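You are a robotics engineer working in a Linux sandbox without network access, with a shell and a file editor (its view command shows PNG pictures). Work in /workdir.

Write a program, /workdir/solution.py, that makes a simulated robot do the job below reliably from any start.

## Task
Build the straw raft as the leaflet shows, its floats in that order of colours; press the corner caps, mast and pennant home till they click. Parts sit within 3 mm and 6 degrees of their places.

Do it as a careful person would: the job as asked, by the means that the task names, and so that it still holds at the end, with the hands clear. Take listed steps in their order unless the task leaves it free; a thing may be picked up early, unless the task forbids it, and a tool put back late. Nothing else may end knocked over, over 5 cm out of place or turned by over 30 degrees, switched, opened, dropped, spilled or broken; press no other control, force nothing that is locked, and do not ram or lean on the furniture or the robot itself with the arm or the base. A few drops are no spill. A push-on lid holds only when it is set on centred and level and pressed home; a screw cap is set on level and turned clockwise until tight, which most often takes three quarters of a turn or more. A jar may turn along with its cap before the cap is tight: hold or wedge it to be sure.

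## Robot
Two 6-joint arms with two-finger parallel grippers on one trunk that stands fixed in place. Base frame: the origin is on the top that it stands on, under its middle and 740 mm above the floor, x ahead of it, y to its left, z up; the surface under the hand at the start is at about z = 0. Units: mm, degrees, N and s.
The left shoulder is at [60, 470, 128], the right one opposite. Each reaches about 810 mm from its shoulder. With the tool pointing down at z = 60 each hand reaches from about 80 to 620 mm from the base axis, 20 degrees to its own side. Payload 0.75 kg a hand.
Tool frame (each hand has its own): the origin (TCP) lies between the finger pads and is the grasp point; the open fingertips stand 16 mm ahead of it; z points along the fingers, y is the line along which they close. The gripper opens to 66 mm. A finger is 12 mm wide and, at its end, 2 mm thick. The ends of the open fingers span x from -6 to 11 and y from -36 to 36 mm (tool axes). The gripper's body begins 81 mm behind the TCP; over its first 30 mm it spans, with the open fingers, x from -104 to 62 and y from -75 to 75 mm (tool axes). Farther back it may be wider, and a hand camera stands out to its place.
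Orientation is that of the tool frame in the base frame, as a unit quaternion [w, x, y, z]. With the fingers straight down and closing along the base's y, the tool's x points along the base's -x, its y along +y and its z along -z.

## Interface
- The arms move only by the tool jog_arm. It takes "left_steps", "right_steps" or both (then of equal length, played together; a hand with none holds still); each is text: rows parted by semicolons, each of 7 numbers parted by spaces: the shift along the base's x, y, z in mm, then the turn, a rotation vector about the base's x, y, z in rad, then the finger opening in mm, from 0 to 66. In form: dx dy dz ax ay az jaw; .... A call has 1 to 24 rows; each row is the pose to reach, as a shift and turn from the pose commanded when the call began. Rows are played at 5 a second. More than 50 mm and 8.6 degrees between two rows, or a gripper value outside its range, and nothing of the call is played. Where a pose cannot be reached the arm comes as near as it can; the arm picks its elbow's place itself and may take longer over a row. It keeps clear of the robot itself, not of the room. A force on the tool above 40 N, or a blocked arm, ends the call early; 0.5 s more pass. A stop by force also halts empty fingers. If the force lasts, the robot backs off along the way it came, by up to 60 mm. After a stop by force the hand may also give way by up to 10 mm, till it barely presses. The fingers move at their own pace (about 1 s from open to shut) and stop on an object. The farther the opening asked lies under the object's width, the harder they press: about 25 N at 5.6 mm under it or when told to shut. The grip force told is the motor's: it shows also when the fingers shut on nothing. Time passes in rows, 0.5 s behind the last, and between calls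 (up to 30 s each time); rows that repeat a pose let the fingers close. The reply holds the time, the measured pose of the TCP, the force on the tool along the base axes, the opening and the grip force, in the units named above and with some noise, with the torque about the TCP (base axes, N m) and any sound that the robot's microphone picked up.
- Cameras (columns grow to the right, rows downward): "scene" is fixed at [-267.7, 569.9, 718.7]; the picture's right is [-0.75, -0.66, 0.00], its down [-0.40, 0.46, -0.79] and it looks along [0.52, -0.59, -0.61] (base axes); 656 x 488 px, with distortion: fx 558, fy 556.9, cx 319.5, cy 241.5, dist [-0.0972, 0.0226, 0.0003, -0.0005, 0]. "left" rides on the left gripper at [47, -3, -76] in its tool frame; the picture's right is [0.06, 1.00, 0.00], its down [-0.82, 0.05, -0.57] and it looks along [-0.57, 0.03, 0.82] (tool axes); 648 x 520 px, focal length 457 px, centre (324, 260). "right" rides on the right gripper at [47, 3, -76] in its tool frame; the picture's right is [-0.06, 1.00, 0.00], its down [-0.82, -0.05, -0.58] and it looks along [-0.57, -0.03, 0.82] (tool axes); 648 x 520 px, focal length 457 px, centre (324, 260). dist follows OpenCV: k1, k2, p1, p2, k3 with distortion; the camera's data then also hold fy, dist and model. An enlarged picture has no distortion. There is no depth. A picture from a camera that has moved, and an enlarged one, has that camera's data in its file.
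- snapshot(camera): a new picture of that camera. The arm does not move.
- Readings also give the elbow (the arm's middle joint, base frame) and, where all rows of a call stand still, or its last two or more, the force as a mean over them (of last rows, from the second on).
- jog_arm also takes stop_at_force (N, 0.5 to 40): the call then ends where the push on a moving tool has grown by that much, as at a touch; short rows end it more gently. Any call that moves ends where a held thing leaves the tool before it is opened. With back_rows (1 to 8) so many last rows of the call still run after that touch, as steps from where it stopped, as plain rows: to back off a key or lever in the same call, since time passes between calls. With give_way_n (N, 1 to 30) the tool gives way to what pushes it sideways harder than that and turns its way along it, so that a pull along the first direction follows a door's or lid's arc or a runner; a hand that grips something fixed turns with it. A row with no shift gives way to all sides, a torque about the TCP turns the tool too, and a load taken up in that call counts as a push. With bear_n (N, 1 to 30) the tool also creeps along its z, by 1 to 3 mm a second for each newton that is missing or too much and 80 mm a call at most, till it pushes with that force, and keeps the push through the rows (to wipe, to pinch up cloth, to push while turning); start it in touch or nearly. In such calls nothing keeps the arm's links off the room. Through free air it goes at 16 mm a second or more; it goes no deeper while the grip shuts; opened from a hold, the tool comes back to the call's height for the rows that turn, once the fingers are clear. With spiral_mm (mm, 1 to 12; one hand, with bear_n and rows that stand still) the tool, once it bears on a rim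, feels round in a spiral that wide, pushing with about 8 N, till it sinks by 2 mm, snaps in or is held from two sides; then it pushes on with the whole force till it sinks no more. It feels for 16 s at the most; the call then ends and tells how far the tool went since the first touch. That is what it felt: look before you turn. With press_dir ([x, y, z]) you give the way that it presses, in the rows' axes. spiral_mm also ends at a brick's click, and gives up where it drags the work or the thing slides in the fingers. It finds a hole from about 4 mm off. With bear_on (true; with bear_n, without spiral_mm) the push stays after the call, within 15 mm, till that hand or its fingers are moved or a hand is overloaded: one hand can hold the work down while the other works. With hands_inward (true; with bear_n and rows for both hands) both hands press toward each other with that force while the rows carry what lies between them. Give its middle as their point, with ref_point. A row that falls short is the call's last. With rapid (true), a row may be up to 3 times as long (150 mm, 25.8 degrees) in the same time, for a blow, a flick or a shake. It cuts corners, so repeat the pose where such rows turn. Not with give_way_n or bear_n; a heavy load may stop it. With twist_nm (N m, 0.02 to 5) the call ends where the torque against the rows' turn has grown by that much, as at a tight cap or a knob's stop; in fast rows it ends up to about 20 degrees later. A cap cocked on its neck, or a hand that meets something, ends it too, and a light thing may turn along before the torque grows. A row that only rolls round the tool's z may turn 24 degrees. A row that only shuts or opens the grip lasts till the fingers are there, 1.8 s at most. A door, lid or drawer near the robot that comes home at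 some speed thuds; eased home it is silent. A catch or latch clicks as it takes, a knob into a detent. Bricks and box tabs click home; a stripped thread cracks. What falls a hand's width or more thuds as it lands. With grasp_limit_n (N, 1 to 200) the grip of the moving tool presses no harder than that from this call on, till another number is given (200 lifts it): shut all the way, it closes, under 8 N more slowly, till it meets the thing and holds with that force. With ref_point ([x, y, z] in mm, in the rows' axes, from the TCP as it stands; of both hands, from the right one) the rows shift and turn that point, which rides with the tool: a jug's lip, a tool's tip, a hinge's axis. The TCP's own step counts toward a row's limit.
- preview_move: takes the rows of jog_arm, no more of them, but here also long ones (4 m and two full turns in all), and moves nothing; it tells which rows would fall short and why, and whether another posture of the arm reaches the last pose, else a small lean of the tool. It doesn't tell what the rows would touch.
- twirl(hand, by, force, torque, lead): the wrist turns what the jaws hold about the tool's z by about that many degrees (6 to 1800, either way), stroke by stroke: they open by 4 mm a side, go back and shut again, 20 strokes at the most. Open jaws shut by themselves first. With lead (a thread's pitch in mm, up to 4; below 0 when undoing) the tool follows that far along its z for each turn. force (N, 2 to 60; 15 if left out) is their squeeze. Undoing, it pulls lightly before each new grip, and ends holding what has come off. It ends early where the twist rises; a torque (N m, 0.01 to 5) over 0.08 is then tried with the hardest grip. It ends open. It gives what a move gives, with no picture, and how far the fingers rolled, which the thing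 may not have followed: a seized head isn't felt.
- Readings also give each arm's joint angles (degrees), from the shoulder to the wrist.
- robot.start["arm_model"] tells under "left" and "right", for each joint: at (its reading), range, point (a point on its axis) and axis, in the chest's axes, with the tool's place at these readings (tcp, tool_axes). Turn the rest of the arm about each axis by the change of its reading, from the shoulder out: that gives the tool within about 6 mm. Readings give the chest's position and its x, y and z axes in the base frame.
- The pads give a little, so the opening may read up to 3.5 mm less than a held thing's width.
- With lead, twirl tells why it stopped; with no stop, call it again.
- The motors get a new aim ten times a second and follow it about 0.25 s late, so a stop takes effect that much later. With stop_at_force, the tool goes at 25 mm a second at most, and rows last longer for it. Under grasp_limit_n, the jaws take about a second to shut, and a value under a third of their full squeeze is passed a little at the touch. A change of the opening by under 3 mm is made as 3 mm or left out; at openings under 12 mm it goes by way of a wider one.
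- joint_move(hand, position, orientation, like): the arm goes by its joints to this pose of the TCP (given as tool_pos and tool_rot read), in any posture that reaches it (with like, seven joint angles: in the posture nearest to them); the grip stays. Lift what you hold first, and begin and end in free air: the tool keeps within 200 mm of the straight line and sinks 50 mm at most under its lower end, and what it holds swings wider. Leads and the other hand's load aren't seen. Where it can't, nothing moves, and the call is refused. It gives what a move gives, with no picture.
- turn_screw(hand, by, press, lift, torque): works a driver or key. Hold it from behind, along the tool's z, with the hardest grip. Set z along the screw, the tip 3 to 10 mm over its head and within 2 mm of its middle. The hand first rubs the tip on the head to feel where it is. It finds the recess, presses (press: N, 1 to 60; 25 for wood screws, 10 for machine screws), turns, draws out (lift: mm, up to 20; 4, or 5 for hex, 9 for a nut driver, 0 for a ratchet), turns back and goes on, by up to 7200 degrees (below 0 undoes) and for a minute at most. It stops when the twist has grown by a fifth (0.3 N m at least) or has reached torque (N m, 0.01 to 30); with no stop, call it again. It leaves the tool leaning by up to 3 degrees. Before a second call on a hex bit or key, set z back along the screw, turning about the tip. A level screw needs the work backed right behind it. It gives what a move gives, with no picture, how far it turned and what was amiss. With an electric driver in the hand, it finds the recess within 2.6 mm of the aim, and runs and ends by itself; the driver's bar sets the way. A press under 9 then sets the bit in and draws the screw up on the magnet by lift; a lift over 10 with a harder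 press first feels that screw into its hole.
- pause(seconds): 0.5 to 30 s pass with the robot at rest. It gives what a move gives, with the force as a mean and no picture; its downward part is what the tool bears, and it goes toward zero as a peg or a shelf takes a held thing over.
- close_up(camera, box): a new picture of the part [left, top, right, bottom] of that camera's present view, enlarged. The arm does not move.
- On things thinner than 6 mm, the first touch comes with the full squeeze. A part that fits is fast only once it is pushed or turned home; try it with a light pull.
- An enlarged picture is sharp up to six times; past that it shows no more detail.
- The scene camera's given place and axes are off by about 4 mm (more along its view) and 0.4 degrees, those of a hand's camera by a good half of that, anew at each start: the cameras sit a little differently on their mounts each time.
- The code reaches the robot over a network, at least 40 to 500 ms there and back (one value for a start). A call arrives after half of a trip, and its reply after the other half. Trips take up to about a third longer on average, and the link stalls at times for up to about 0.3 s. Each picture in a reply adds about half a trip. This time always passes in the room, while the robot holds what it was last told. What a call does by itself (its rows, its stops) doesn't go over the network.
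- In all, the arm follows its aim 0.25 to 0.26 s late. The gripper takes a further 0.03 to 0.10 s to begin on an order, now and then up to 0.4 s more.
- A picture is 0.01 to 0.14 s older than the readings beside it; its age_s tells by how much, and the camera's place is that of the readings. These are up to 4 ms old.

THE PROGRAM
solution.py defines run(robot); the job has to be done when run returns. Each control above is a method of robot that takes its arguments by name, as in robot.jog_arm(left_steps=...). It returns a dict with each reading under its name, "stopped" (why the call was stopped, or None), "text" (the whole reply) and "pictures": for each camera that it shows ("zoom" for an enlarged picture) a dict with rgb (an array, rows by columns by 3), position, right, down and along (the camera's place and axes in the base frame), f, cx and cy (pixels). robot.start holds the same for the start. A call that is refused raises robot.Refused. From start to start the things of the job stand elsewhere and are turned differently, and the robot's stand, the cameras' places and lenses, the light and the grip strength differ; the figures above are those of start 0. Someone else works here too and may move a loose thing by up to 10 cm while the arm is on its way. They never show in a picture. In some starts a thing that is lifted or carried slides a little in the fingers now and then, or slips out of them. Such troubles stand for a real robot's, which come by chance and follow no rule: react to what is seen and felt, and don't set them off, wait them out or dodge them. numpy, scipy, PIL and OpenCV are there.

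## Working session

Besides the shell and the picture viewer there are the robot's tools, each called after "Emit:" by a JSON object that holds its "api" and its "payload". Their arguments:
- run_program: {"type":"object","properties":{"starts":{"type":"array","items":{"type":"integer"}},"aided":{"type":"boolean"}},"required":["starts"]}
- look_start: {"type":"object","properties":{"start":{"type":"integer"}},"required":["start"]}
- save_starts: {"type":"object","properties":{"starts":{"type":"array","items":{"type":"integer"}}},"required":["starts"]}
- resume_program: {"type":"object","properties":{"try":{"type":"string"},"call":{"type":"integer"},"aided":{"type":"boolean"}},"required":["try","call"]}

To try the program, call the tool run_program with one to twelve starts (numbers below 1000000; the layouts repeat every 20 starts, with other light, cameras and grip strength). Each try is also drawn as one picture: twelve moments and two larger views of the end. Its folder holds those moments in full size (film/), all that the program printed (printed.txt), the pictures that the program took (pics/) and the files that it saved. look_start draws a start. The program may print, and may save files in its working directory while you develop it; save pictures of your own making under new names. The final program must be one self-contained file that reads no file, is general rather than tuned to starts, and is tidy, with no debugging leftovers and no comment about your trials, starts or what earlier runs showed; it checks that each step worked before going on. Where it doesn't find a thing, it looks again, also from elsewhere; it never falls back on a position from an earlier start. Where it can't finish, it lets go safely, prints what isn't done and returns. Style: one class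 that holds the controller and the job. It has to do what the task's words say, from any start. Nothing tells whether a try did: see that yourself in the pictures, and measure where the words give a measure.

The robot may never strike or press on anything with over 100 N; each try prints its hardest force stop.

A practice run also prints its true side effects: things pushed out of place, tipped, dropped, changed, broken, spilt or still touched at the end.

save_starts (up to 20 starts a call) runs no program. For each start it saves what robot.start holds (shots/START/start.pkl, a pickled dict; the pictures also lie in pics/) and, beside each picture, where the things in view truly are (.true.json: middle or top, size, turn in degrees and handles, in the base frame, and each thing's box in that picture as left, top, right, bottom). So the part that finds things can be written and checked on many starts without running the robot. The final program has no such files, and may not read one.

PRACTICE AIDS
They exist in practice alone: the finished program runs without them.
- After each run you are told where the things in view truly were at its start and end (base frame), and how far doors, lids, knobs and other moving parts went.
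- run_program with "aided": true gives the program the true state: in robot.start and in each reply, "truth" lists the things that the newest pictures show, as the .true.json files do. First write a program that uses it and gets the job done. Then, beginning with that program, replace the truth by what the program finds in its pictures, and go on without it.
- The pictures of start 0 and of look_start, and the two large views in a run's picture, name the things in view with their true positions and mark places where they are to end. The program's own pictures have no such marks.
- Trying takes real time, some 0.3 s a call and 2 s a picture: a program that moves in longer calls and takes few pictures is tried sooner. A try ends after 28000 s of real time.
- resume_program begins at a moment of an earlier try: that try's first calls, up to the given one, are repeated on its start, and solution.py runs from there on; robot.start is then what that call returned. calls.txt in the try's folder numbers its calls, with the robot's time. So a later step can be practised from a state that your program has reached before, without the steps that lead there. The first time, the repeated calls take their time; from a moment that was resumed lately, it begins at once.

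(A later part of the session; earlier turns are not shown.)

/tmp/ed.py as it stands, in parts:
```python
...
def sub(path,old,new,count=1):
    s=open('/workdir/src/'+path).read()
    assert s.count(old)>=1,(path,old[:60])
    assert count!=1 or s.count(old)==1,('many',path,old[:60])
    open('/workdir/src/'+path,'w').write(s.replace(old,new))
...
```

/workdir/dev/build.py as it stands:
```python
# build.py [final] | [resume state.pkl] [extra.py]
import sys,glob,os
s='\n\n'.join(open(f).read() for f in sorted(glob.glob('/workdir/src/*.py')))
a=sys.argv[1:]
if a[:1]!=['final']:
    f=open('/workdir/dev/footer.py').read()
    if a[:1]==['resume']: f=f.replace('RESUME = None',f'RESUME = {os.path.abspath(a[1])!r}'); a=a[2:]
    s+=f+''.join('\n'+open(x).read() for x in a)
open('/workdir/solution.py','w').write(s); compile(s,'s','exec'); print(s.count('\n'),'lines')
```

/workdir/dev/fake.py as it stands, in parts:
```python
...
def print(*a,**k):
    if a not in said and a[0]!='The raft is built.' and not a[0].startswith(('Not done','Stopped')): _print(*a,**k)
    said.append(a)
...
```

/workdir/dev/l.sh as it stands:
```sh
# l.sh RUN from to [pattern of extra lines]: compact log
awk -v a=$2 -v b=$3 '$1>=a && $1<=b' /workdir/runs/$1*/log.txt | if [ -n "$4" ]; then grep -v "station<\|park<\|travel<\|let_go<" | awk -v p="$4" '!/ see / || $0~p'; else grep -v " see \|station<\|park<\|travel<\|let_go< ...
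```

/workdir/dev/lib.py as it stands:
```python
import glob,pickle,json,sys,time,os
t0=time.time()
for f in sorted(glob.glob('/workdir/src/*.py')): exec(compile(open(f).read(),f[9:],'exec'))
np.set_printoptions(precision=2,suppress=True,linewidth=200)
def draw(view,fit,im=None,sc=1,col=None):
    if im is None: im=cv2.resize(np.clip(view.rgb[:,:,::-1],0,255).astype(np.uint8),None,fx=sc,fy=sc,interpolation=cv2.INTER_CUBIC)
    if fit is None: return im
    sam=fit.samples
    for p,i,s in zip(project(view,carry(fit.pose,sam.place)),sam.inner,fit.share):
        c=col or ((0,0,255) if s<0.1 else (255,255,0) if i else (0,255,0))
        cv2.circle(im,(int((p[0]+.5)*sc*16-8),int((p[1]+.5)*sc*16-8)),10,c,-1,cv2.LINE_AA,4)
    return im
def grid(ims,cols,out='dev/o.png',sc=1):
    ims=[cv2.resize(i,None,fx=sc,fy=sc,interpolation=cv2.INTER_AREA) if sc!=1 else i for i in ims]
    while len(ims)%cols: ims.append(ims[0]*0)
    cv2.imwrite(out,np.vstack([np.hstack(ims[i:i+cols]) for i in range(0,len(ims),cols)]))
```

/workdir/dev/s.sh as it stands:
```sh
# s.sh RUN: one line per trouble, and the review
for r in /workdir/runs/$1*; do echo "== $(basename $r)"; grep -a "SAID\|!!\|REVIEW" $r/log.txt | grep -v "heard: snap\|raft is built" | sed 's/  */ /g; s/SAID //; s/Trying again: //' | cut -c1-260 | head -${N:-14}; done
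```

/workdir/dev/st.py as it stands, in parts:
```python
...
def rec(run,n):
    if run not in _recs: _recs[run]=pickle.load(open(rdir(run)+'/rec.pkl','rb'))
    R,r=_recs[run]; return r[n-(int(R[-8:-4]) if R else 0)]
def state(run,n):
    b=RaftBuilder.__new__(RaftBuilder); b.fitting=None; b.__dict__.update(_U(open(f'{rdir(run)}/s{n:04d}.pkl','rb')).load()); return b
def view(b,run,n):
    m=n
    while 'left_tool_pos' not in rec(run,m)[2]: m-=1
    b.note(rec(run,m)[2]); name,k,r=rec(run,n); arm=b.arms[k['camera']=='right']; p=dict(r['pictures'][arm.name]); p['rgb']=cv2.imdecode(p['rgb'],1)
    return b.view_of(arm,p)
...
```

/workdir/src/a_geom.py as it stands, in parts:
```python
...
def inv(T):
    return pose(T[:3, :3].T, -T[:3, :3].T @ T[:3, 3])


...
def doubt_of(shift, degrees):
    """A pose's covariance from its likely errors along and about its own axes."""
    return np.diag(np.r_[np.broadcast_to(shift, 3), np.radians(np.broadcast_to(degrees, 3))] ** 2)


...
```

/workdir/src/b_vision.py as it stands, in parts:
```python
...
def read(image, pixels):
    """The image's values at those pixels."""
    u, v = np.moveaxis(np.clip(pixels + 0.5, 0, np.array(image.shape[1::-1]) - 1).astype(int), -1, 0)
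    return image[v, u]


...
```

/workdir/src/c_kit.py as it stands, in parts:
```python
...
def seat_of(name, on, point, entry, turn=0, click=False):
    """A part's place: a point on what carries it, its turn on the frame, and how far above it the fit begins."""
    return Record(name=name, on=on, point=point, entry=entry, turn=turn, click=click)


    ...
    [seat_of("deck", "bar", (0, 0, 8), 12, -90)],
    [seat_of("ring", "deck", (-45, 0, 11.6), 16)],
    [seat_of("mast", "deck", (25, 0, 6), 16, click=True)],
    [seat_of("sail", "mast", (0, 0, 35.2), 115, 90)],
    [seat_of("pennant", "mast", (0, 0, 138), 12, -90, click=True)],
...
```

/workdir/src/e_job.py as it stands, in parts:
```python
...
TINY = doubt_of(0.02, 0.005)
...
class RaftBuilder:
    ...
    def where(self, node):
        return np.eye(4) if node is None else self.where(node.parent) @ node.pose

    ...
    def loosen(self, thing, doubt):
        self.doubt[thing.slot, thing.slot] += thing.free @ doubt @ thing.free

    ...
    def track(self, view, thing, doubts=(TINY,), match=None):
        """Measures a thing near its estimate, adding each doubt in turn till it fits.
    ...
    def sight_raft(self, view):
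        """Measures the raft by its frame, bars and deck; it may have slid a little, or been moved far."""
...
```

Emit:
{"api": "run_program", "payload": {"starts": [53,59,52,42]}}

```text
start 53: the program ran to its end; ended at 883 s after 873 calls; force stops 0; side effects: none; picture: runs/022_start53/film.png
truly, at the start (base frame, mm): red float middle [295.0, 350.0, 23.0], turned -90.0 degrees; yellow float middle [381.0, 350.0, 23.0], turned -90.0 degrees; blue float middle [252.0, 350.0, 23.0], turned -90.0 degrees; blue float middle [424.0, 350.0, 23.0], turned -90.0 degrees; yellow float middle [467.0, 350.0, 23.0], turned -90.0 degrees; red float middle [338.0, 350.0, 23.0], turned -90.0 degrees; green clamp bar middle [240.0, 57.0, 19.0], turned 172.0 degrees; green clamp bar middle [385.0, -105.0, 27.0], turned -90.0 degrees; brown deck middle [385.0, -168.0, 28.0], turned 0.0 degrees; orange life ring middle [240.0, -313.0, 6.0], turned 36.0 degrees; striped sail middle [435.0, -230.0, 54.0], turned 0.0 degrees; black corner cap middle [195.0, 18.0, 9.0], turned 171.0 degrees; black corner cap middle [152.0, -158.0, 9.0], turned -46.0 degrees; black corner cap middle [509.0, 6.0, 9.0], turned -43.0 degrees; purple mast middle [340.0, -235.0, 84.0], turned -90.0 degrees; pink pennant middle [250.0, -155.0, 21.0], turned -90.0 degrees
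truly, at the end (base frame, mm): red float middle [315.0, 100.0, 23.0], turned -90.0 degrees; yellow float middle [418.0, 100.0, 23.0], turned -90.0 degrees; blue float middle [367.0, 99.0, 23.0], turned -90.0 degrees; blue float middle [392.0, 100.0, 23.0], turned -90.0 degrees; yellow float middle [340.0, 99.0, 23.0], turned -90.0 degrees; red float middle [444.0, 100.0, 23.0], turned -90.0 degrees; green clamp bar middle [378.0, 190.0, 40.0], turned -90.0 degrees; green clamp bar middle [379.0, 8.0, 40.0], turned -90.0 degrees; brown deck middle [378.0, 98.0, 49.0], turned -90.0 degrees; orange life ring middle [378.0, 142.0, 49.0], turned -35.0 degrees; striped sail middle [379.0, 74.0, 125.0], turned 92.0 degrees; black corner cap middle [292.0, 190.0, 47.0], turned -165.0 degrees; black corner cap middle [293.0, 8.0, 47.0], turned -54.0 degrees; black corner cap middle [466.0, 191.0, 47.0], turned 67.0 degrees; black corner cap middle [467.0, 9.0, 47.0], turned -90.0 degrees; purple mast middle [378.0, 73.0, 119.0], turned -106.0 degrees
873 The raft is built. | cpu 74

start 59: the program ran to its end; ended at 1117 s after 923 calls; force stops 0; side effects: none; picture: runs/022_start59/film.png
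truly, at the start (base frame, mm): red float middle [245.0, 300.0, 23.0], turned -90.0 degrees; yellow float middle [331.0, 300.0, 23.0], turned -90.0 degrees; blue float middle [202.0, 300.0, 23.0], turned -90.0 degrees; blue float middle [374.0, 300.0, 23.0], turned -90.0 degrees; yellow float middle [417.0, 300.0, 23.0], turned -90.0 degrees; red float middle [288.0, 300.0, 23.0], turned -90.0 degrees; green clamp bar middle [420.0, -334.0, 13.0], turned -97.0 degrees; green clamp bar middle [194.0, -97.0, 21.0], turned -91.0 degrees; brown deck middle [136.0, -257.0, 16.0], turned -101.0 degrees; orange life ring middle [391.0, -358.0, 6.0], turned 3.0 degrees; striped sail middle [385.0, -280.0, 54.0], turned 0.0 degrees; black corner cap middle [159.0, 279.0, 9.0], turned -4.0 degrees; black corner cap middle [149.0, -19.0, 9.0], turned -30.0 degrees; black corner cap middle [314.0, -218.0, 18.0], turned 163.0 degrees; black corner cap middle [207.0, -59.0, 18.0], turned 8.0 degrees; purple mast middle [290.0, -285.0, 84.0], turned -90.0 degrees
truly, at the end (base frame, mm): red float middle [394.0, 49.0, 23.0], turned -90.0 degrees; yellow float middle [290.0, 50.0, 23.0], turned -90.0 degrees; blue float middle [316.0, 50.0, 23.0], turned 90.0 degrees; blue float middle [342.0, 50.0, 23.0], turned 90.0 degrees; yellow float middle [369.0, 49.0, 23.0], turned -90.0 degrees; red float middle [265.0, 49.0, 23.0], turned -90.0 degrees; green clamp bar middle [329.0, -43.0, 40.0], turned 90.0 degrees; green clamp bar middle [329.0, 139.0, 40.0], turned 90.0 degrees; brown deck middle [328.0, 47.0, 49.0], turned -90.0 degrees; orange life ring middle [328.0, 91.0, 49.0], turned 21.0 degrees; striped sail middle [329.0, 22.0, 125.0], turned -89.0 degrees; black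 corner cap middle [243.0, 140.0, 47.0], turned -62.0 degrees; black corner cap middle [417.0, 139.0, 47.0], turned 3.0 degrees; black corner cap middle [242.0, -42.0, 47.0], turned -173.0 degrees; black corner cap middle [416.0, -43.0, 47.0], turned -11.0 degrees; purple mast middle [328.0, 22.0, 119.0], turned -106.0 degrees
420 the bar caught 16 mm above its seat. | 851 the sail sits 0.9 mm and 4 degrees off. | 923 The raft is built. | cpu 66

start 52: the program ran to its end; ended at 1066 s after 961 calls; force stops 0; side effects: none; picture: runs/022_start52/film.png
truly, at the start (base frame, mm): red float middle [295.0, 250.0, 23.0], turned -90.0 degrees; yellow float middle [381.0, 250.0, 23.0], turned -90.0 degrees; blue float middle [252.0, 250.0, 23.0], turned -90.0 degrees; blue float middle [424.0, 250.0, 23.0], turned -90.0 degrees; yellow float middle [467.0, 250.0, 23.0], turned -90.0 degrees; red float middle [338.0, 250.0, 23.0], turned -90.0 degrees; green clamp bar middle [385.0, -155.0, 27.0], turned -90.0 degrees; green clamp bar middle [351.0, -423.0, 10.0], turned 97.0 degrees; brown deck middle [411.0, -272.0, 28.0], turned -177.0 degrees; orange life ring middle [97.0, -30.0, 6.0], turned -100.0 degrees; striped sail middle [435.0, -330.0, 54.0], turned 0.0 degrees; black corner cap middle [216.0, 19.0, 9.0], turned 95.0 degrees; black corner cap middle [396.0, -190.0, 18.0], turned 154.0 degrees; black corner cap middle [214.0, -338.0, 9.0], turned 158.0 degrees; black corner cap middle [195.0, -21.0, 9.0], turned -107.0 degrees; purple mast middle [340.0, -335.0, 84.0], turned -90.0 degrees
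truly, at the end (base frame, mm): red float middle [315.0, 1.0, 23.0], turned -90.0 degrees; yellow float middle [341.0, 1.0, 23.0], turned -90.0 degrees; blue float middle [393.0, 1.0, 23.0], turned -90.0 degrees; blue float middle [367.0, 1.0, 23.0], turned -90.0 degrees; yellow float middle [419.0, 1.0, 23.0], turned -90.0 degrees; red float middle [445.0, 0.0, 23.0], turned -90.0 degrees; green clamp bar middle [380.0, -91.0, 40.0], turned -90.0 degrees; green clamp bar middle [379.0, 91.0, 40.0], turned 90.0 degrees; brown deck middle [379.0, -1.0, 49.0], turned -90.0 degrees; orange life ring middle [378.0, 43.0, 49.0], turned -34.0 degrees; striped sail middle [380.0, -26.0, 125.0], turned 90.0 degrees; black corner cap middle [467.0, 91.0, 47.0], turned 59.0 degrees; black corner cap middle [293.0, -91.0, 47.0], turned 166.0 degrees; black corner cap middle [467.0, -91.0, 47.0], turned -137.0 degrees; black corner cap middle [293.0, 91.0, 47.0], turned -97.0 degrees; purple mast middle [379.0, -26.0, 119.0], turned -88.0 degrees
896 the sail sits 1.1 mm and 6 degrees off. | 961 The raft is built. | cpu 64

start 42: the program ran to its end; ended at 1283 s after 1035 calls; force stops 0; side effects: none; picture: runs/022_start42/film.png
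truly, at the start (base frame, mm): red float middle [295.0, 350.0, 23.0], turned -90.0 degrees; yellow float middle [381.0, 350.0, 23.0], turned -90.0 degrees; blue float middle [252.0, 350.0, 23.0], turned -90.0 degrees; blue float middle [424.0, 350.0, 23.0], turned -90.0 degrees; yellow float middle [467.0, 350.0, 23.0], turned -90.0 degrees; red float middle [338.0, 350.0, 23.0], turned -90.0 degrees; green clamp bar middle [385.0, -55.0, 27.0], turned -90.0 degrees; green clamp bar middle [385.0, -105.0, 27.0], turned -90.0 degrees; brown deck middle [385.0, -168.0, 28.0], turned 0.0 degrees; orange life ring middle [372.0, -328.0, 6.0], turned 179.0 degrees; striped sail middle [435.0, -230.0, 54.0], turned 0.0 degrees; black corner cap middle [194.0, 352.0, 9.0], turned -159.0 degrees; black corner cap middle [195.0, 44.0, 8.0], turned 83.0 degrees; black corner cap middle [190.0, -148.0, 9.0], turned -33.0 degrees; black corner cap middle [242.0, -231.0, 18.0], turned 65.0 degrees; purple mast middle [340.0, -235.0, 84.0], turned -90.0 degrees
truly, at the end (base frame, mm): red float middle [315.0, 98.0, 23.0], turned -90.0 degrees; yellow float middle [418.0, 98.0, 23.0], turned -90.0 degrees; blue float middle [392.0, 99.0, 23.0], turned -90.0 degrees; blue float middle [366.0, 97.0, 23.0], turned -90.0 degrees; yellow float middle [340.0, 98.0, 23.0], turned -90.0 degrees; red float middle [445.0, 98.0, 23.0], turned -90.0 degrees; green clamp bar middle [379.0, 188.0, 40.0], turned 90.0 degrees; green clamp bar middle [379.0, 6.0, 40.0], turned -90.0 degrees; brown deck middle [379.0, 96.0, 49.0], turned -90.0 degrees; orange life ring middle [379.0, 140.0, 49.0], turned 120.0 degrees; striped sail middle [379.0, 71.0, 125.0], turned 90.0 degrees; black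 corner cap middle [466.0, 7.0, 47.0], turned 148.0 degrees; black corner cap middle [292.0, 189.0, 47.0], turned -14.0 degrees; black corner cap middle [466.0, 189.0, 47.0], turned 12.0 degrees; black corner cap middle [292.0, 7.0, 47.0], turned -102.0 degrees; purple mast middle [379.0, 71.0, 119.0], turned -106.0 degrees
680 the cap was not gripped. | 682 the cap is no longer where it was. | 958 the sail sits 1.5 mm and 7 degrees off. | 1035 The raft is built. | cpu 77
```

```bash
cd /workdir; bash dev/s.sh 022; ls runs/022_start59 | grep -v "^v\|^s0" ; ls runs/022_start59/film; python3 -c "
import json,glob
f=sorted(glob.glob('shots/*/*.true.json')+glob.glob('shots/*/pics/*.true.json'))[0]; print(f); print(open(f).read()[:600])"
```

```text
== 022_start42
680 850 the cap was not gripped.
682 852 the cap is no longer where it was.
958 1182 the sail sits 1.5 mm and 7 degrees off.
1033 1276 REVIEW red 0.5/0.2 yel 1.3/0.0 blu 0.3/0.1 blu 0.6/0.2 yel 0.5/0.3 red 0.9/0.2 bar 0.8/0.1 bar 0.8/0.4 cap 0.3/0.5 cap 0.3/0.3 cap 0.1/0.2 cap 0.2/0.1 dec 0.8/0.9 rin 0.9/1.3 mas 0.7/0.9 sai 1.0/0.4 pen 0.2/1.2
== 022_start52
896 991 the sail sits 1.1 mm and 6 degrees off.
959 1059 REVIEW red 0.7/0.3 yel 0.8/0.1 blu 1.0/0.3 blu 1.2/0.5 yel 0.6/0.3 red 0.3/0.1 bar 0.6/0.1 bar 0.6/0.1 cap 0.5/0.4 cap 0.4/0.2 cap 0.5/0.3 cap 0.2/0.4 dec 0.7/0.4 rin 0.8/0.6 mas 0.8/0.9 sai 1.1/0.6 pen 1.2/0.9
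== 022_start53
871 877 REVIEW red 1.0/0.1 yel 0.5/0.2 blu 1.1/0.2 blu 0.5/0.1 yel 0.4/0.1 red 0.7/0.2 bar 0.9/0.2 bar 0.8/0.1 cap 0.4/0.5 cap 0.4/0.6 cap 0.5/0.2 cap 0.2/0.3 dec 0.6/0.6 rin 0.8/0.9 mas 0.9/0.6 sai 0.7/1.5 pen 0.3/0.9
== 022_start59
420 529 the bar caught 16 mm above its seat.
851 1022 the sail sits 0.9 mm and 4 degrees off.
921 1110 REVIEW red 0.8/0.2 yel 1.1/0.2 blu 0.7/0.2 blu 0.9/0.5 yel 0.8/0.4 red 0.7/0.1 bar 0.7/0.2 bar 0.5/0.2 cap 0.4/0.3 cap 0.1/0.1 cap 0.4/0.1 cap 0.6/0.3 dec 0.9/0.7 rin 0.7/1.1 mas 1.0/0.5 sai 0.8/0.8 pen 0.3/0.4
calls.txt
film
film.png
log.txt
pics
printed.txt
rec.pkl
solution.py
00_0s.png
01_51s.png
02_88s.png
03_131s.png
04_183s.png
05_256s.png
06_397s.png
07_547s.png
08_714s.png
09_834s.png
10_975s.png
11_1117s.png
shots/0/pics/000_left.true.json
{"time_s": 0.0, "things": [{"name": "red float", "centre": [295.0, 250.0, 23.0], "size": [200.0, 12.0, 12.0], "yaw": -90.0, "tilt": 0, "foot_top_z": [17.0, 29.0], "box": [383, 0, 648, 39]}, {"name": "yellow float", "centre": [381.0, 250.0, 23.0], "size": [200.0, 12.0, 12.0], "yaw": -90.0, "tilt": 0, "foot_top_z": [17.0, 29.0], "box": [363, 138, 648, 182]}, {"name": "blue float", "centre": [252.0, 250.0, 23.0], "size": [200.0, 12.0, 12.0], "yaw": -90.0, "tilt": 0, "foot_top_z": [17.0, 29.0]}, {"name": "blue float", "centre": [424.0, 250.0, 23.0], "size": [200.0, 12.0, 12.0], "yaw": -90.0, "tilt
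```

```bash
cd /workdir && for r in 53 59 52 42; do echo == $r; grep -a "misfit \(deck\|ring\|mast\|sail\|pennant\|bar\)" runs/022_start$r/log.txt | sed 's/  */ /g; s/misfit //' | cut -d' ' -f2- | tr '\n' ';' | cut -c1-700; echo; done
```

```text
== 53
381 bar [-0.7 -0.4 0.1] 0.3;421 bar [ 0.2 0.3 -0.1] 0.1;663 deck [-0.2 -0. -0.1] 0.4;713 ring [-1. -0.2 0.1] 0.8;768 mast [ 0. -0. -0.] 0.0;820 sail [ 0.4 -0.2 0.9] 1.6;871 pennant [ 0. 0. -0.] 0.0;

== 59
468 bar [-0.2 -0.5 -0.1] 0.2;557 bar [-0.2 -0.3 -0.1] 0.3;840 deck [0.2 0.8 0.1] 0.3;887 ring [-0.7 -0.8 0.1] 0.8;959 mast [-0. 0. 0.] 0.0;1022 sail [-0.3 0.1 0.8] 4.0;1022 sail [-0.3 0.1 0.8] 4.0;1049 sail [-0.7 -0.5 0.3] 0.9;1102 pennant [ 0. -0. 0.] 0.1;

== 52
446 bar [-0.5 -1.1 -0.2] 0.0;489 bar [-0.3 -0.2 0.5] 0.3;808 deck [ 0.5 0.1 -0. ] 0.6;872 ring [-1. -0.1 -0.5] 0.8;932 mast [ 0. -0. 0.] 0.0;991 sail [ 0.4 -0.7 0.8] 5.9;991 sail [ 0.4 -0.7 0.8] 5.9;1010 sail [ 1.1 -1.3 1. ] 0.6;1050 pennant [-0. 0. 0.] 0.3;

== 42
503 bar [ 0.6 -0.5 -0.1] 0.2;578 bar [-0.4 -0.3 -0.5] 0.1;1000 deck [-0.2 0.7 -0.1] 0.3;1058 ring [ 0.8 -0. -0.2] 1.7;1117 mast [-0. -0. 0.] 0.0;1182 sail [-0.3 -1.2 0.9] 7.0;1182 sail [-0.3 -1.2 0.9] 7.0;1211 sail [0.5 0.1 1.4] 0.4;1268 pennant [ 0. -0. -0.] 0.1;
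```

```bash
cd /workdir && cat dev/replay.py dev/st.py; cat dev/ed.py
```

```text
# replay.py RUN LAYOUT [names]: fresh discovery in each recorded view against the truth
exec(open('/workdir/dev/lib.py').read())
def truth(n):
    th={}
    for c in('scene','left','right'):
        for t in json.load(open(f'/workdir/shots/{n}/pics/000_{c}.true.json'))['things']: th[(t['name'],tuple(t['centre']))]=t
    return list(th.values())
def load(run):
    rec=pickle.load(open(glob.glob(f'/workdir/runs/{run}*')[0]+'/rec.pkl','rb'))[1]
    for _,_,r in rec:
        for p in r['pictures'].values(): p['rgb']=cv2.imdecode(p['rgb'],1)
    return rec
class Rep(RaftBuilder):
    def look_closely(s,wide,point,radius):
        seen=carry(inv(s.where(wide.arm.camera)),point); half=wide.size*min(max(radius*wide.f/seen[2]/wide.size[1],.1),.5)
        mid=np.clip(project(wide,seen),half,wide.size-half); z=wide.size[0]/2/half[0]; c=(wide.centre-mid+half)*z
        M=np.array([[z,0,c[0]-z*wide.centre[0]],[0,z,c[1]-z*wide.centre[1]]])
        return Record(arm=wide.arm,zoom=z,f=wide.f*z,size=wide.size,centre=c,wood=wide.wood,rgb=cv2.warpAffine(wide.rgb,M,tuple(wide.size),flags=cv2.INTER_CUBIC).clip(0,255))
def calibrated(rec,upto=10**9):
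    b=Rep(Record(start=rec[0][2]))
    for arm in b.arms:
        view=b.view_of(arm,rec[0][2]['pictures'][arm.name])
        kind=kind_of([(joined(*[moved(T,part) for part,T in b.fingers(arm,arm.width)]),"black")])
        fit=fit_edges(view,kind,inv(arm.camera.pose),b.doubt_between(arm.camera,arm.tool),()); b.absorb(arm.camera,arm.tool,fit.pose,fit.info*.3)
    views=[]; first=set()
    for n,(name,k,r) in enumerate(rec[:upto]):
        if name=='snapshot':
            arm=b.arms[k['camera']=='right']; v=b.view_of(arm,r['pictures'][arm.name]); v.no=n; v.reply=last; views.append(v)
            if arm.name not in first: b.find_frame(v); first.add(arm.name)
            else: b.track(v,b.frame)
            if not b.board.known:
                b.put(b.board,np.eye(4),doubt_of((3,3,.05),(.02,.02,1)),b.frame); b.put(b.leaflet,at(160,0,-BOARD_TOP),doubt_of((12,20,1),(.1,1,2.5)),b.frame); b.attach(b.board,None); b.attach(b.leaflet,None)
            b.track(v,b.board); b.track(v,b.leaflet)
        elif name!='close_up': b.note(r); last=r
    return b,views
if __name__=='__main__':
    b,views=calibrated(load(sys.argv[1]),62); th=truth(sys.argv[2]); m=[t for t in th if 'mast' in t['name']][0]['centre']; F=at(m[0]+40,m[1]+335,BOARD_TOP)
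    print('board',unstep(inv(b.frame.pose)@b.board.pose))
    for v in views:
        b.note(v.reply); b.track(v,b.frame); out=[]; t0=time.time()
        for p in b.parts: p.known=False
        absent=set()
        for p in b.parts:
            if p.name in absent or sys.argv[3:] and p.name.split()[-1] not in sys.argv[3:]: continue
            if not b.discover(v,p): absent.add(p.name); continue
            T=F@inv(b.where(b.frame))@b.where(p); c=carry(T,p.kind.centre)
            d=min([c-t['centre'] for t in th if t['name'].endswith(p.name)] or [c],key=np.linalg.norm)
            f=fit_edges(v,p.kind,b.between(v.arm.camera,p)[0],TINY,b.hiders(b.where(v.arm.camera),[p]))
            out.append(f"{p.name[:3]}{d.round().astype(int).tolist()}m{f.match:.2f}".replace(' ','')+(f'h{heading(T[:3,0]):.0f}' if p.name in('pennant','deck') else '')+(f't{angle(T[:3,2],UP):.0f}' if angle(T[:3,2],UP)>8 else ''))
        print(v.no,v.arm.name[0],f'{time.time()-t0:.0f}s',*out)
# exec this: b=state(run,call) ; v=view(b,run,call) with the readings of that moment
exec(open('/workdir/dev/lib.py').read())
SHARED = list(KINDS.values()) + [s for ss in STEPS for s in ss]
class _U(pickle.Unpickler):
    def persistent_load(self, i): return SHARED[i]
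def rdir(run): return glob.glob(f'/workdir/runs/{run}*')[0]
_recs={}
def rec(run,n):
    if run not in _recs: _recs[run]=pickle.load(open(rdir(run)+'/rec.pkl','rb'))
    R,r=_recs[run]; return r[n-(int(R[-8:-4]) if R else 0)]
def state(run,n):
    b=RaftBuilder.__new__(RaftBuilder); b.fitting=None; b.__dict__.update(_U(open(f'{rdir(run)}/s{n:04d}.pkl','rb')).load()); return b
def view(b,run,n):
    m=n
    while 'left_tool_pos' not in rec(run,m)[2]: m-=1
    b.note(rec(run,m)[2]); name,k,r=rec(run,n); arm=b.arms[k['camera']=='right']; p=dict(r['pictures'][arm.name]); p['rgb']=cv2.imdecode(p['rgb'],1)
    return b.view_of(arm,p)
def thing(b,name,i=0): return [t for t in b.things if t.name==name][i]
def zoomview(b,run,n):
    m=n
    while rec(run,m)[0]!='snapshot': m-=1
    wide=view(b,run,m); name,k,r=rec(run,n); p=r['pictures']['zoom']; l,t,rr,bb=k['box']
    rgb=cv2.GaussianBlur(cv2.imdecode(p['rgb'],1).astype(np.float32),(0,0),1.0); gain=np.median(rgb,axis=(0,1))/np.maximum(np.median(wide.rgb[t:bb,l:rr],axis=(0,1)),1)
    return Record(arm=wide.arm,rgb=rgb,size=np.array(rgb.shape[1::-1]),f=p['f'],wood=wide.wood*gain,centre=np.array([p['cx'],p['cy']])-.5,zoom=p['f']/wide.f)
def first_state(run): return state(run,int(sorted(glob.glob(rdir(run)+'/s0*.pkl'))[0][-8:-4]))
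import re,sys
def sub(path,old,new,count=1):
    s=open('/workdir/src/'+path).read()
    assert s.count(old)>=1,(path,old[:60])
    assert count!=1 or s.count(old)==1,('many',path,old[:60])
    open('/workdir/src/'+path,'w').write(s.replace(old,new))
def method(name,new,path='e_job.py',indent='    '):
    s=open('/workdir/src/'+path).read()
    m=re.search(rf'^{indent}def {name}\(.*?(?=^{indent}def |^{indent}# ---|^[^ \n]|\Z)',s,re.S|re.M); assert m,name
    new=new.strip('\n')
    open('/workdir/src/'+path,'w').write(s[:m.start()]+(new+('\n\n' if indent else '\n\n\n') if new else '')+s[m.end():])
def func(name,new,path): method(name,new,path,'')
```

```bash
cd /workdir && W=200 bash dev/l.sh 022_start42 600 720 | head -70
```

```text
603 press 57.5F6 57.4F7 57.1F10 56.9F11 56.7F14 55.7F16 55.7F13 55.8F12 55.8F9 55.9F7 56.0F5 56.1F4
608 misfit cap [-0. -0. 0.] 0.0
608 insert<563 left cap tcp[479 77 82] lean61 w65.9 f[-3 2 0]
608 ADVANCE cap
611 ends cap 0.44+0.00 0.30-0.20
622 ease 0: 61/4.1s1.8 40/3.3 27/3.1 19/0.5 17/0.7 14/1.2 12/0.6 9/0.3 7/0.1 4/0.6 2/0.7 1/0.2
623 grasp<608 left cap k7 tcp[201 48 20] lean38 w14.8 f[0 9 4]
642 ease 27: 48/3.0s1.0 45/2.2 44/1.0 43/0.0 41/0.2 40/0.3 39/0.7 38/0.5 37/0.5 35/0.5 34/0.6 31/0.4s0.7 29/0.3 27/0.2
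648 ease 14: 27/0.1 25/0.8 21/0.4s0.7 19/0.7s0.7 16/0.5 13/0.2
653 ease 3: 13/0.2 10/0.2 10/0.3s0.7 6/0.4s0.8 4/0.6s0.8 2/0.6s0.8
653 ease 2: 2/0.6s0.8
656 !! heard: snap
659 press 55.6F6 55.3F11 54.9F19 53.6F24 53.6F20 53.6F13 53.7F8
664 misfit cap [-0. 0. 0.] 0.0
664 insert<624 left cap tcp[272 150 85] lean49 w65.9 f[0 0 0]
664 ADVANCE cap
666 ends cap 0.46+0.00 0.24-0.20
676 ease 0: 56/1.5 38/1.3 26/0.2 20/0.7 16/0.3 13/0.4 11/0.3 8/0.4 6/0.4 3/0.5 1/0.6
680 grasp<664 right cap k0 -> ERR the cap was not gripped tcp[ 258 -230 92] lean10 w65.9 f[ 1 0 -6]
680 SAID Trying again: the cap was not gripped.
680 ADVANCE cap
682 MISS r682 cap n93 m0.15
682 grasp<680 right cap k0 -> ERR the cap is no longer where it was tcp[ 259 -234 89] lean10 w65.9 f[4 6 1]
682 SAID Trying again: the cap is no longer where it was.
682 ADVANCE cap
685 ends cap 0.49+0.00 0.25-0.20
685 FOUND cap [ 312.4 -215.3 16.9] x[-0.4 -0.9 0. ] z[0. 0. 1.]
692 ends cap 0.59+0.00 0.21-0.20
703 ease 0: 53/5.7s1.6 36/0.2 26/0.1 19/1.1 15/1.1 12/0.4 10/0.6 7/1.2 6/0.9 2/0.5 1/0.6 -2/0.9
704 grasp<689 right cap k0 tcp[ 308 -210 28] lean20 w14.8 f[0 2 6]
717 ease 27: 38/1.2s2.9 35/0.8 33/0.5 31/0.6 31/0.7 30/0.7 29/0.5 25/0.9
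```

```bash
cd /workdir && cat > dev/rev.py <<'E'
exec(open('/workdir/dev/st.py').read())
NOM={'deck':(0,0,29),'ring':(0,45,40.6),'mast':(0,-25,35),'sail':(0,-25,70.2),'pennant':(0,-25,173)}
for run in sys.argv[1:]:
  for d in sorted(glob.glob(f'/workdir/runs/{run}*')):
    run=d.split('/')[-1]
    n=int(sorted(glob.glob(d+'/s[0-9]*.pkl'))[-1][-8:-4]); b=state(run,n)
    before={t.name:(inv(b.where(b.frame))@b.where(t))[:3,3]-NOM[t.name] for t in b.parts if t.name in NOM}
    for t in b.parts: b.loosen(t, doubt_of(1, (0.3, 0.3, 0.3 + t.kind.rolls)))
    for m in range(n+1,n+12):
        try: r=rec(run,m)
        except IndexError: break
        if r[0]=='snapshot':
            v=view(b,run,m); b.sight_raft(v)
            for t in b.parts: b.track(v,t,(TINY,doubt_of(3,3)) if t.kind.size>20 else (TINY,))
    F=inv(b.where(b.frame))
    print(run[4:],*[f"{t.name[:3]}{((F@b.where(t))[:3,3]-(NOM[t.name] if t.name in NOM else t.seat.point)).round(1).tolist()}".replace(' ','') for t in b.parts if t.name in NOM or t.name=='bar'])
E
python3 dev/rev.py 022 021
```

```text
start42 bar[-0.6,-0.4,-0.4] bar[-0.6,-0.4,-0.3] dec[-0.4,-1.2,-0.0] rin[-0.1,-1.9,-0.5] mas[-0.6,-1.9,0.1] sai[-0.4,-1.9,1.2] pen[-0.6,-1.3,0.3]
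start52 bar[-0.3,-0.5,-0.2] bar[-0.5,-0.6,-0.3] dec[-0.7,-1.2,-0.2] rin[-1.5,-1.8,0.7] mas[-0.9,-1.6,0.2] sai[-0.4,-0.6,1.0] pen[-0.8,-1.3,0.3]
start53 bar[-0.7,-0.3,-0.5] bar[-0.7,-0.3,-0.4] dec[-0.9,-0.9,-0.5] rin[-0.7,-1.6,0.2] mas[-0.9,-0.7,0.5] sai[-0.7,-0.5,1.1] pen[-1.0,-1.1,0.4]
start59 bar[-0.6,-0.3,-0.3] bar[-0.1,-0.2,-0.2] dec[-0.9,-1.0,-0.1] rin[-1.0,-1.7,0.2] mas[0.1,-1.1,0.1] sai[-0.2,-1.5,0.8] pen[-0.1,-0.8,0.1]
start29 bar[-0.6,-0.3,-0.3] bar[-0.5,-0.4,-0.4] dec[-1.2,-1.0,-0.2] rin[-1.7,-0.5,0.7] mas[-1.3,-0.9,0.0] sai[-2.0,-0.7,0.8] pen[-1.4,-1.1,0.1]
```

```bash
cd /workdir && W=210 bash dev/l.sh 022_start42 905 985 "sail" | cut -c1-230; W=210 bash dev/l.sh 022_start52 855 897 "sail" | cut -c1-230
```

```text
916 ease 0: 63/2.2s1.5 41/2.7 38/1.9 29/2.5s0.6 20/2.2 18/1.4 15/0.7 11/0.6 9/0.5 7/0.5 4/0.5 3/0.5 -0/1.2
917 grasp<902 right sail k0 tcp[ 452 -216 103] lean50 w13.3 f[0 1 4]
921 see l921 sail n290 m0.76 d[-0.9 0.1 0.7][-0.1 0.1 0.5] sd1.6>[0.7 0.3 0.5][0.2 0.4 0.2]
922 see r922 sail n156 m0.65 d[ 0.1 -0. -0.1][-0.2 0.2 -0.2] sd0.7>[0.1 0.1 0.1][0.2 0.1 0.1]
927 ease 131: 145/4.4s1.0F9 140/3.2F7 139/1.4F8 138/0.8F8 134/0.2F8 131/0.4
928 see l928 sail n287 m0.76 d[-0.4 0.5 -0.3][0.1 0.1 0.2] sd0.7>[0.4 0.2 0.3][0.2 0.3 0.2]
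929 see r929 sail n156 m0.64 d[ 0.3 -0.4 0.3][-0.2 -0.1 -0.1] sd0.3>[0.1 0.1 0.1][0.1 0.1 0.1]
934 ease 118: 131/1.2 129/0.6F7 127/0.3F7 127/0.4 122/1.0 118/0.1
939 ease 107: 118/0.1 116/1.2 114/1.4 112/0.9 111/0.4 107/0.6
953 ease 2: 107/0.6 80/0.9 56/2.1 45/1.8 33/1.7 31/0.4s0.8 25/0.7s0.8 23/0.2s1.0 19/1.0s1.0 16/0.2s1.2 13/0.3s1.1 9/0.3s1.1 6/0.7s1.1 4/0.2s1.1 2/0.2s1.3
957 see l957 sail n274 m0.58 d[ 0.2 -1. -0.6][-0. -1.3 6.5] sd1.7>[0.9 0.2 1. ][0.2 0.5 0.2]
958 see r958 sail n158 m0.42 d[ 0.1 -0.1 -0.5][-0.1 1.6 -0.1] sd1.0>[0.2 0.2 0.2][0.2 0.1 0.2]
958 misfit sail [-0.3 -1.2 0.9] 7.0
958 insert<918 right sail -> ERR the sail sits 1.5 mm and 7 degrees off tcp[354 42 209] lean52 w65.9 f[ 4 7 -4]
958 SAID Trying again: the sail sits 1.5 mm and 7 degrees off.
958 ADVANCE sail
958 misfit sail [-0.3 -1.2 0.9] 7.0
961 see l961 sail n206 m0.71 d[ 1.4 -0.1 -0.4][ 1.1 1.3 -2. ] sd1.1>[0.5 0.3 0.4][0.2 0.2 0.1]
971 ease 0: 47/8.9s2.5 30/2.9 26/1.9 18/0.4 15/0.4 13/0.5 11/0.5 8/0.2 6/0.4 3/0.7 1/0.3
972 grasp<958 left sail k0 tcp[387 82 176] lean40 w12.5 f[-6 7 0]
973 see l973 sail n147 m0.57 d[0. 0.2 0.5][0.3 0.2 3.2] sd1.8>[0.3 0.1 0.2][0.1 0.1 0.1]
978 see l978 sail n127 m0.69 d[0.3 0.7 0.5][-0.6 -0.2 0.1] sd1.7>[0.6 0.3 0.5][0.2 0.3 0.2]
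978 misfit sail [0.5 0.1 1.4] 0.4
978 turn_true<958 sail sail 
978 ADVANCE pennant
856 ease 0: 60/3.1 38/2.6 32/2.1 26/1.5 20/1.5s0.7 15/1.2 13/0.6 11/0.2 8/1.0 6/0.8 3/1.5 -0/1.8
857 grasp<843 right sail k0 tcp[ 422 -328 103] lean40 w12.5 f[-2 -1 4]
862 see l862 sail n295 m0.71 d[ 0.1 -0.2 0.8][-0.9 -0.4 -0.3] sd1.8>[0.8 0.2 0.2][0.2 0.3 0.2]
863 see r863 sail n168 m0.71 d[-0.2 -0.2 -0.5][ 0.2 0.2 -0.3] sd0.8>[0.2 0.1 0.1][0.1 0.1 0.1]
864 ease 131: 142/5.2s1.6 142/1.3
865 see l865 sail n279 m0.68 d[ 0.4 -0.4 -0.3][-0.1 -0.1 -0.3] sd0.8>[0.4 0.1 0.1][0.2 0.2 0.1]
866 see r866 sail n168 m0.75 d[-0.4 0.3 0.2][ 0.1 0. -0.1] sd0.3>[0.2 0.1 0.1][0.1 0.1 0.1]
875 ease 118: 142/1.5 135/2.7 134/1.2 133/0.8 129/0.2 127/0.5 125/0.5 121/0.3 119/0.4 118/1.2
879 ease 107: 118/1.2 115/0.9 110/0.5 109/0.5 107/1.0
891 ease 2: 107/1.0 83/2.7 64/1.9s0.8 47/1.2s1.3 36/1.5s1.6 27/0.7s1.7 21/0.5s1.5 17/1.1s1.7 14/0.9s1.7 11/0.7s1.6 8/1.1s1.6 5/0.9s1.7 2/0.2s1.7
895 see l895 sail n336 m0.78 d[-1.9 1.7 -1.1][-1.3 -1.3 -3.7] sd1.7>[0.9 0.3 0.8][0.2 0.4 0.2]
896 see r896 sail n147 m0.82 d[ 0.4 0.3 -0.3][ 0.1 -0. -0. ] sd0.9>[0.3 0.1 0.2][0.1 0.2 0.1]
896 misfit sail [ 0.4 -0.7 0.8] 5.9
896 insert<858 right sail -> ERR the sail sits 1.1 mm and 6 degrees off tcp[352 -65 219] lean43 w66.0 f[ 7 8 -1]
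896 SAID Trying again: the sail sits 1.1 mm and 6 degrees off.
896 ADVANCE sail
896 misfit sail [ 0.4 -0.7 0.8] 5.9
```

```bash
cd /workdir && W=230 bash dev/l.sh 022_start59 365 460 "bar" | head -50
```

```text
367 ease 11: 22/0.7 20/0.4 17/0.5 16/0.6 12/0.3 10/0.3
370 ease 2: 10/0.3 7/0.3 4/0.5 1/0.4
374 see r374 bar n216 m0.95 d[-0.2 0.1 -0.5][ 0.2 0.2 -0.4] sd1.3>[0.5 0.5 0.9][0.9 1. 0.6]
375 see l375 bar n138 m0.75 d[-0.1 0.3 -0.5][0. 0.5 0.3] sd0.9>[0.1 0.1 0.4][0.4 0.2 0.1]
375 misfit bar [-0.2 -0.5 -0.1] 0.2
375 insert<338 left bar tcp[358 155 103] lean9 w66.0 f[ 0 0 -5]
375 ADVANCE bar
378 see r378 bar n285 m1.00 d[-0.1 -1. 0.4][3. 0.1 0. ] sd0.9>[0.1 0.1 0.2][0.4 0.1 0.1]
388 ease 0: 54/1.6s4.3 37/1.1 26/0.6 19/0.6 16/0.2 13/0.4 10/0.4 7/0.3 4/0.7 1/0.4 -1/0.5
389 grasp<375 right bar k0 tcp[ 455 -322 27] lean14 w6.4 f[0 0 4]
395 see l395 bar n267 m1.00 d[ 0.1 0.3 -0.2][ 0.7 -0.1 0.1] sd1.2>[0.3 0.6 0.6][0.9 0.6 0.6]
396 see r396 bar n81 m0.95 d[0.1 0.3 0.3][ 0. 0. -0.] sd0.9>[0.1 0.6 0.3][0.4 0.2 0.3]
396 see r396 bar n44 m1.00 d[-0.1 -0.2 0.1][0.3 0.1 0.1] sd0.6>[0.1 0.2 0.2][0.5 0.1 0.1]
403 ease 35: 46/3.4s2.7 44/0.8 42/0.3 41/0.4 39/0.2 39/0.8 37/0.2 35/0.7
404 see l404 bar n269 m1.00 d[ 0.3 0.1 -0.1][-0.1 -0.1 -0.1] sd0.6>[0.2 0.4 0.4][0.7 0.2 0.2]
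412 ease 22: 34/0.7 35/0.3 34/0.6 32/0.7 30/0.5s0.6 28/0.7s0.6 28/0.7s1.0 23/0.8 22/0.5
419 ease 11: 22/0.5 21/1.8 20/3.0 18/1.9 17/1.8F10 17/2.0F12 17/2.4s0.6F13 16/2.8s0.9F15
420 insert<390 right bar -> ERR the bar caught 16 mm above its seat tcp[349 -25 87] lean15 w6.4 f[ 1 2 -6]
420 SAID Trying again: the bar caught 16 mm above its seat.
420 ADVANCE bar
422 see l422 bar n265 m0.98 d[-0. 0.8 0.2][4.2 0. 0.1] sd1.1>[0.2 0.5 0.5][0.9 0.3 0.3]
423 see r423 bar n72 m1.00 d[-0.3 -1. -0.3][-0. 0. 0.] sd0.9>[0.1 0.5 0.3][0.3 0.2 0.2]
423 see r423 bar n44 m1.00 d[-0. -0.4 0.3][ 0.9 -0. -0. ] sd0.6>[0.1 0.2 0.2][0.5 0.1 0.1]
432 ease 35: 57/1.6s4.3 53/3.4 48/2.8 49/1.8s0.8 43/0.6 43/1.2 41/1.5 38/0.4 36/0.4 35/0.4
433 see l433 bar n269 m1.00 d[ 0. -0.1 -0.4][-0.1 -0. -0.1] sd0.6>[0.2 0.4 0.3][0.7 0.2 0.2]
438 ease 22: 34/0.5 31/0.1 29/0.3 27/0.6 24/0.3 22/0.7
442 ease 11: 22/0.7 19/0.4 17/0.2 14/0.2 11/0.2
445 ease 2: 11/0.2 8/0.3 6/0.3 3/0.3
449 see l449 bar n265 m0.96 d[ 0.4 -0.3 -1.7][ 0.7 -0. -0.1] sd1.3>[0.2 0.6 0.7][0.9 0.5 0.4]
450 see r450 bar n263 m0.99 d[-0.5 0. -0.2][ 0. -0. 0.1] sd0.9>[0.2 0.4 0.2][0.3 0.1 0.2]
450 see r450 bar n257 m0.98 d[ 0.3 0.8 -0.9][-0.7 0.1 0.1] sd0.7>[0.1 0.1 0.2][0.3 0.1 0.1]
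450 misfit bar [-0.2 -0.3 -0.1] 0.3
450 insert<420 right bar tcp[352 -44 113] lean22 w65.6 f[ 4 5 -4]
450 ADVANCE cap
452 ends cap 0.46+0.00 0.28-0.20
```

```bash
cd /workdir && python3 - <<'E'
exec(open('dev/ed.py').read())
sub('c_kit.py','''    [seat_of("ring", "deck", (-45, 0, 11.6), 16)],''','''    [seat_of("ring", "deck", (-45.6, 0.4, 11.6), 16)],      # a little against the way that the mast's press draws the deck''')
sub('c_kit.py','(0, 0, 35.2), 115, 90)','(0, 0, 36), 114, 90)')
E
python3 dev/build.py
```

```text
1982 lines
```

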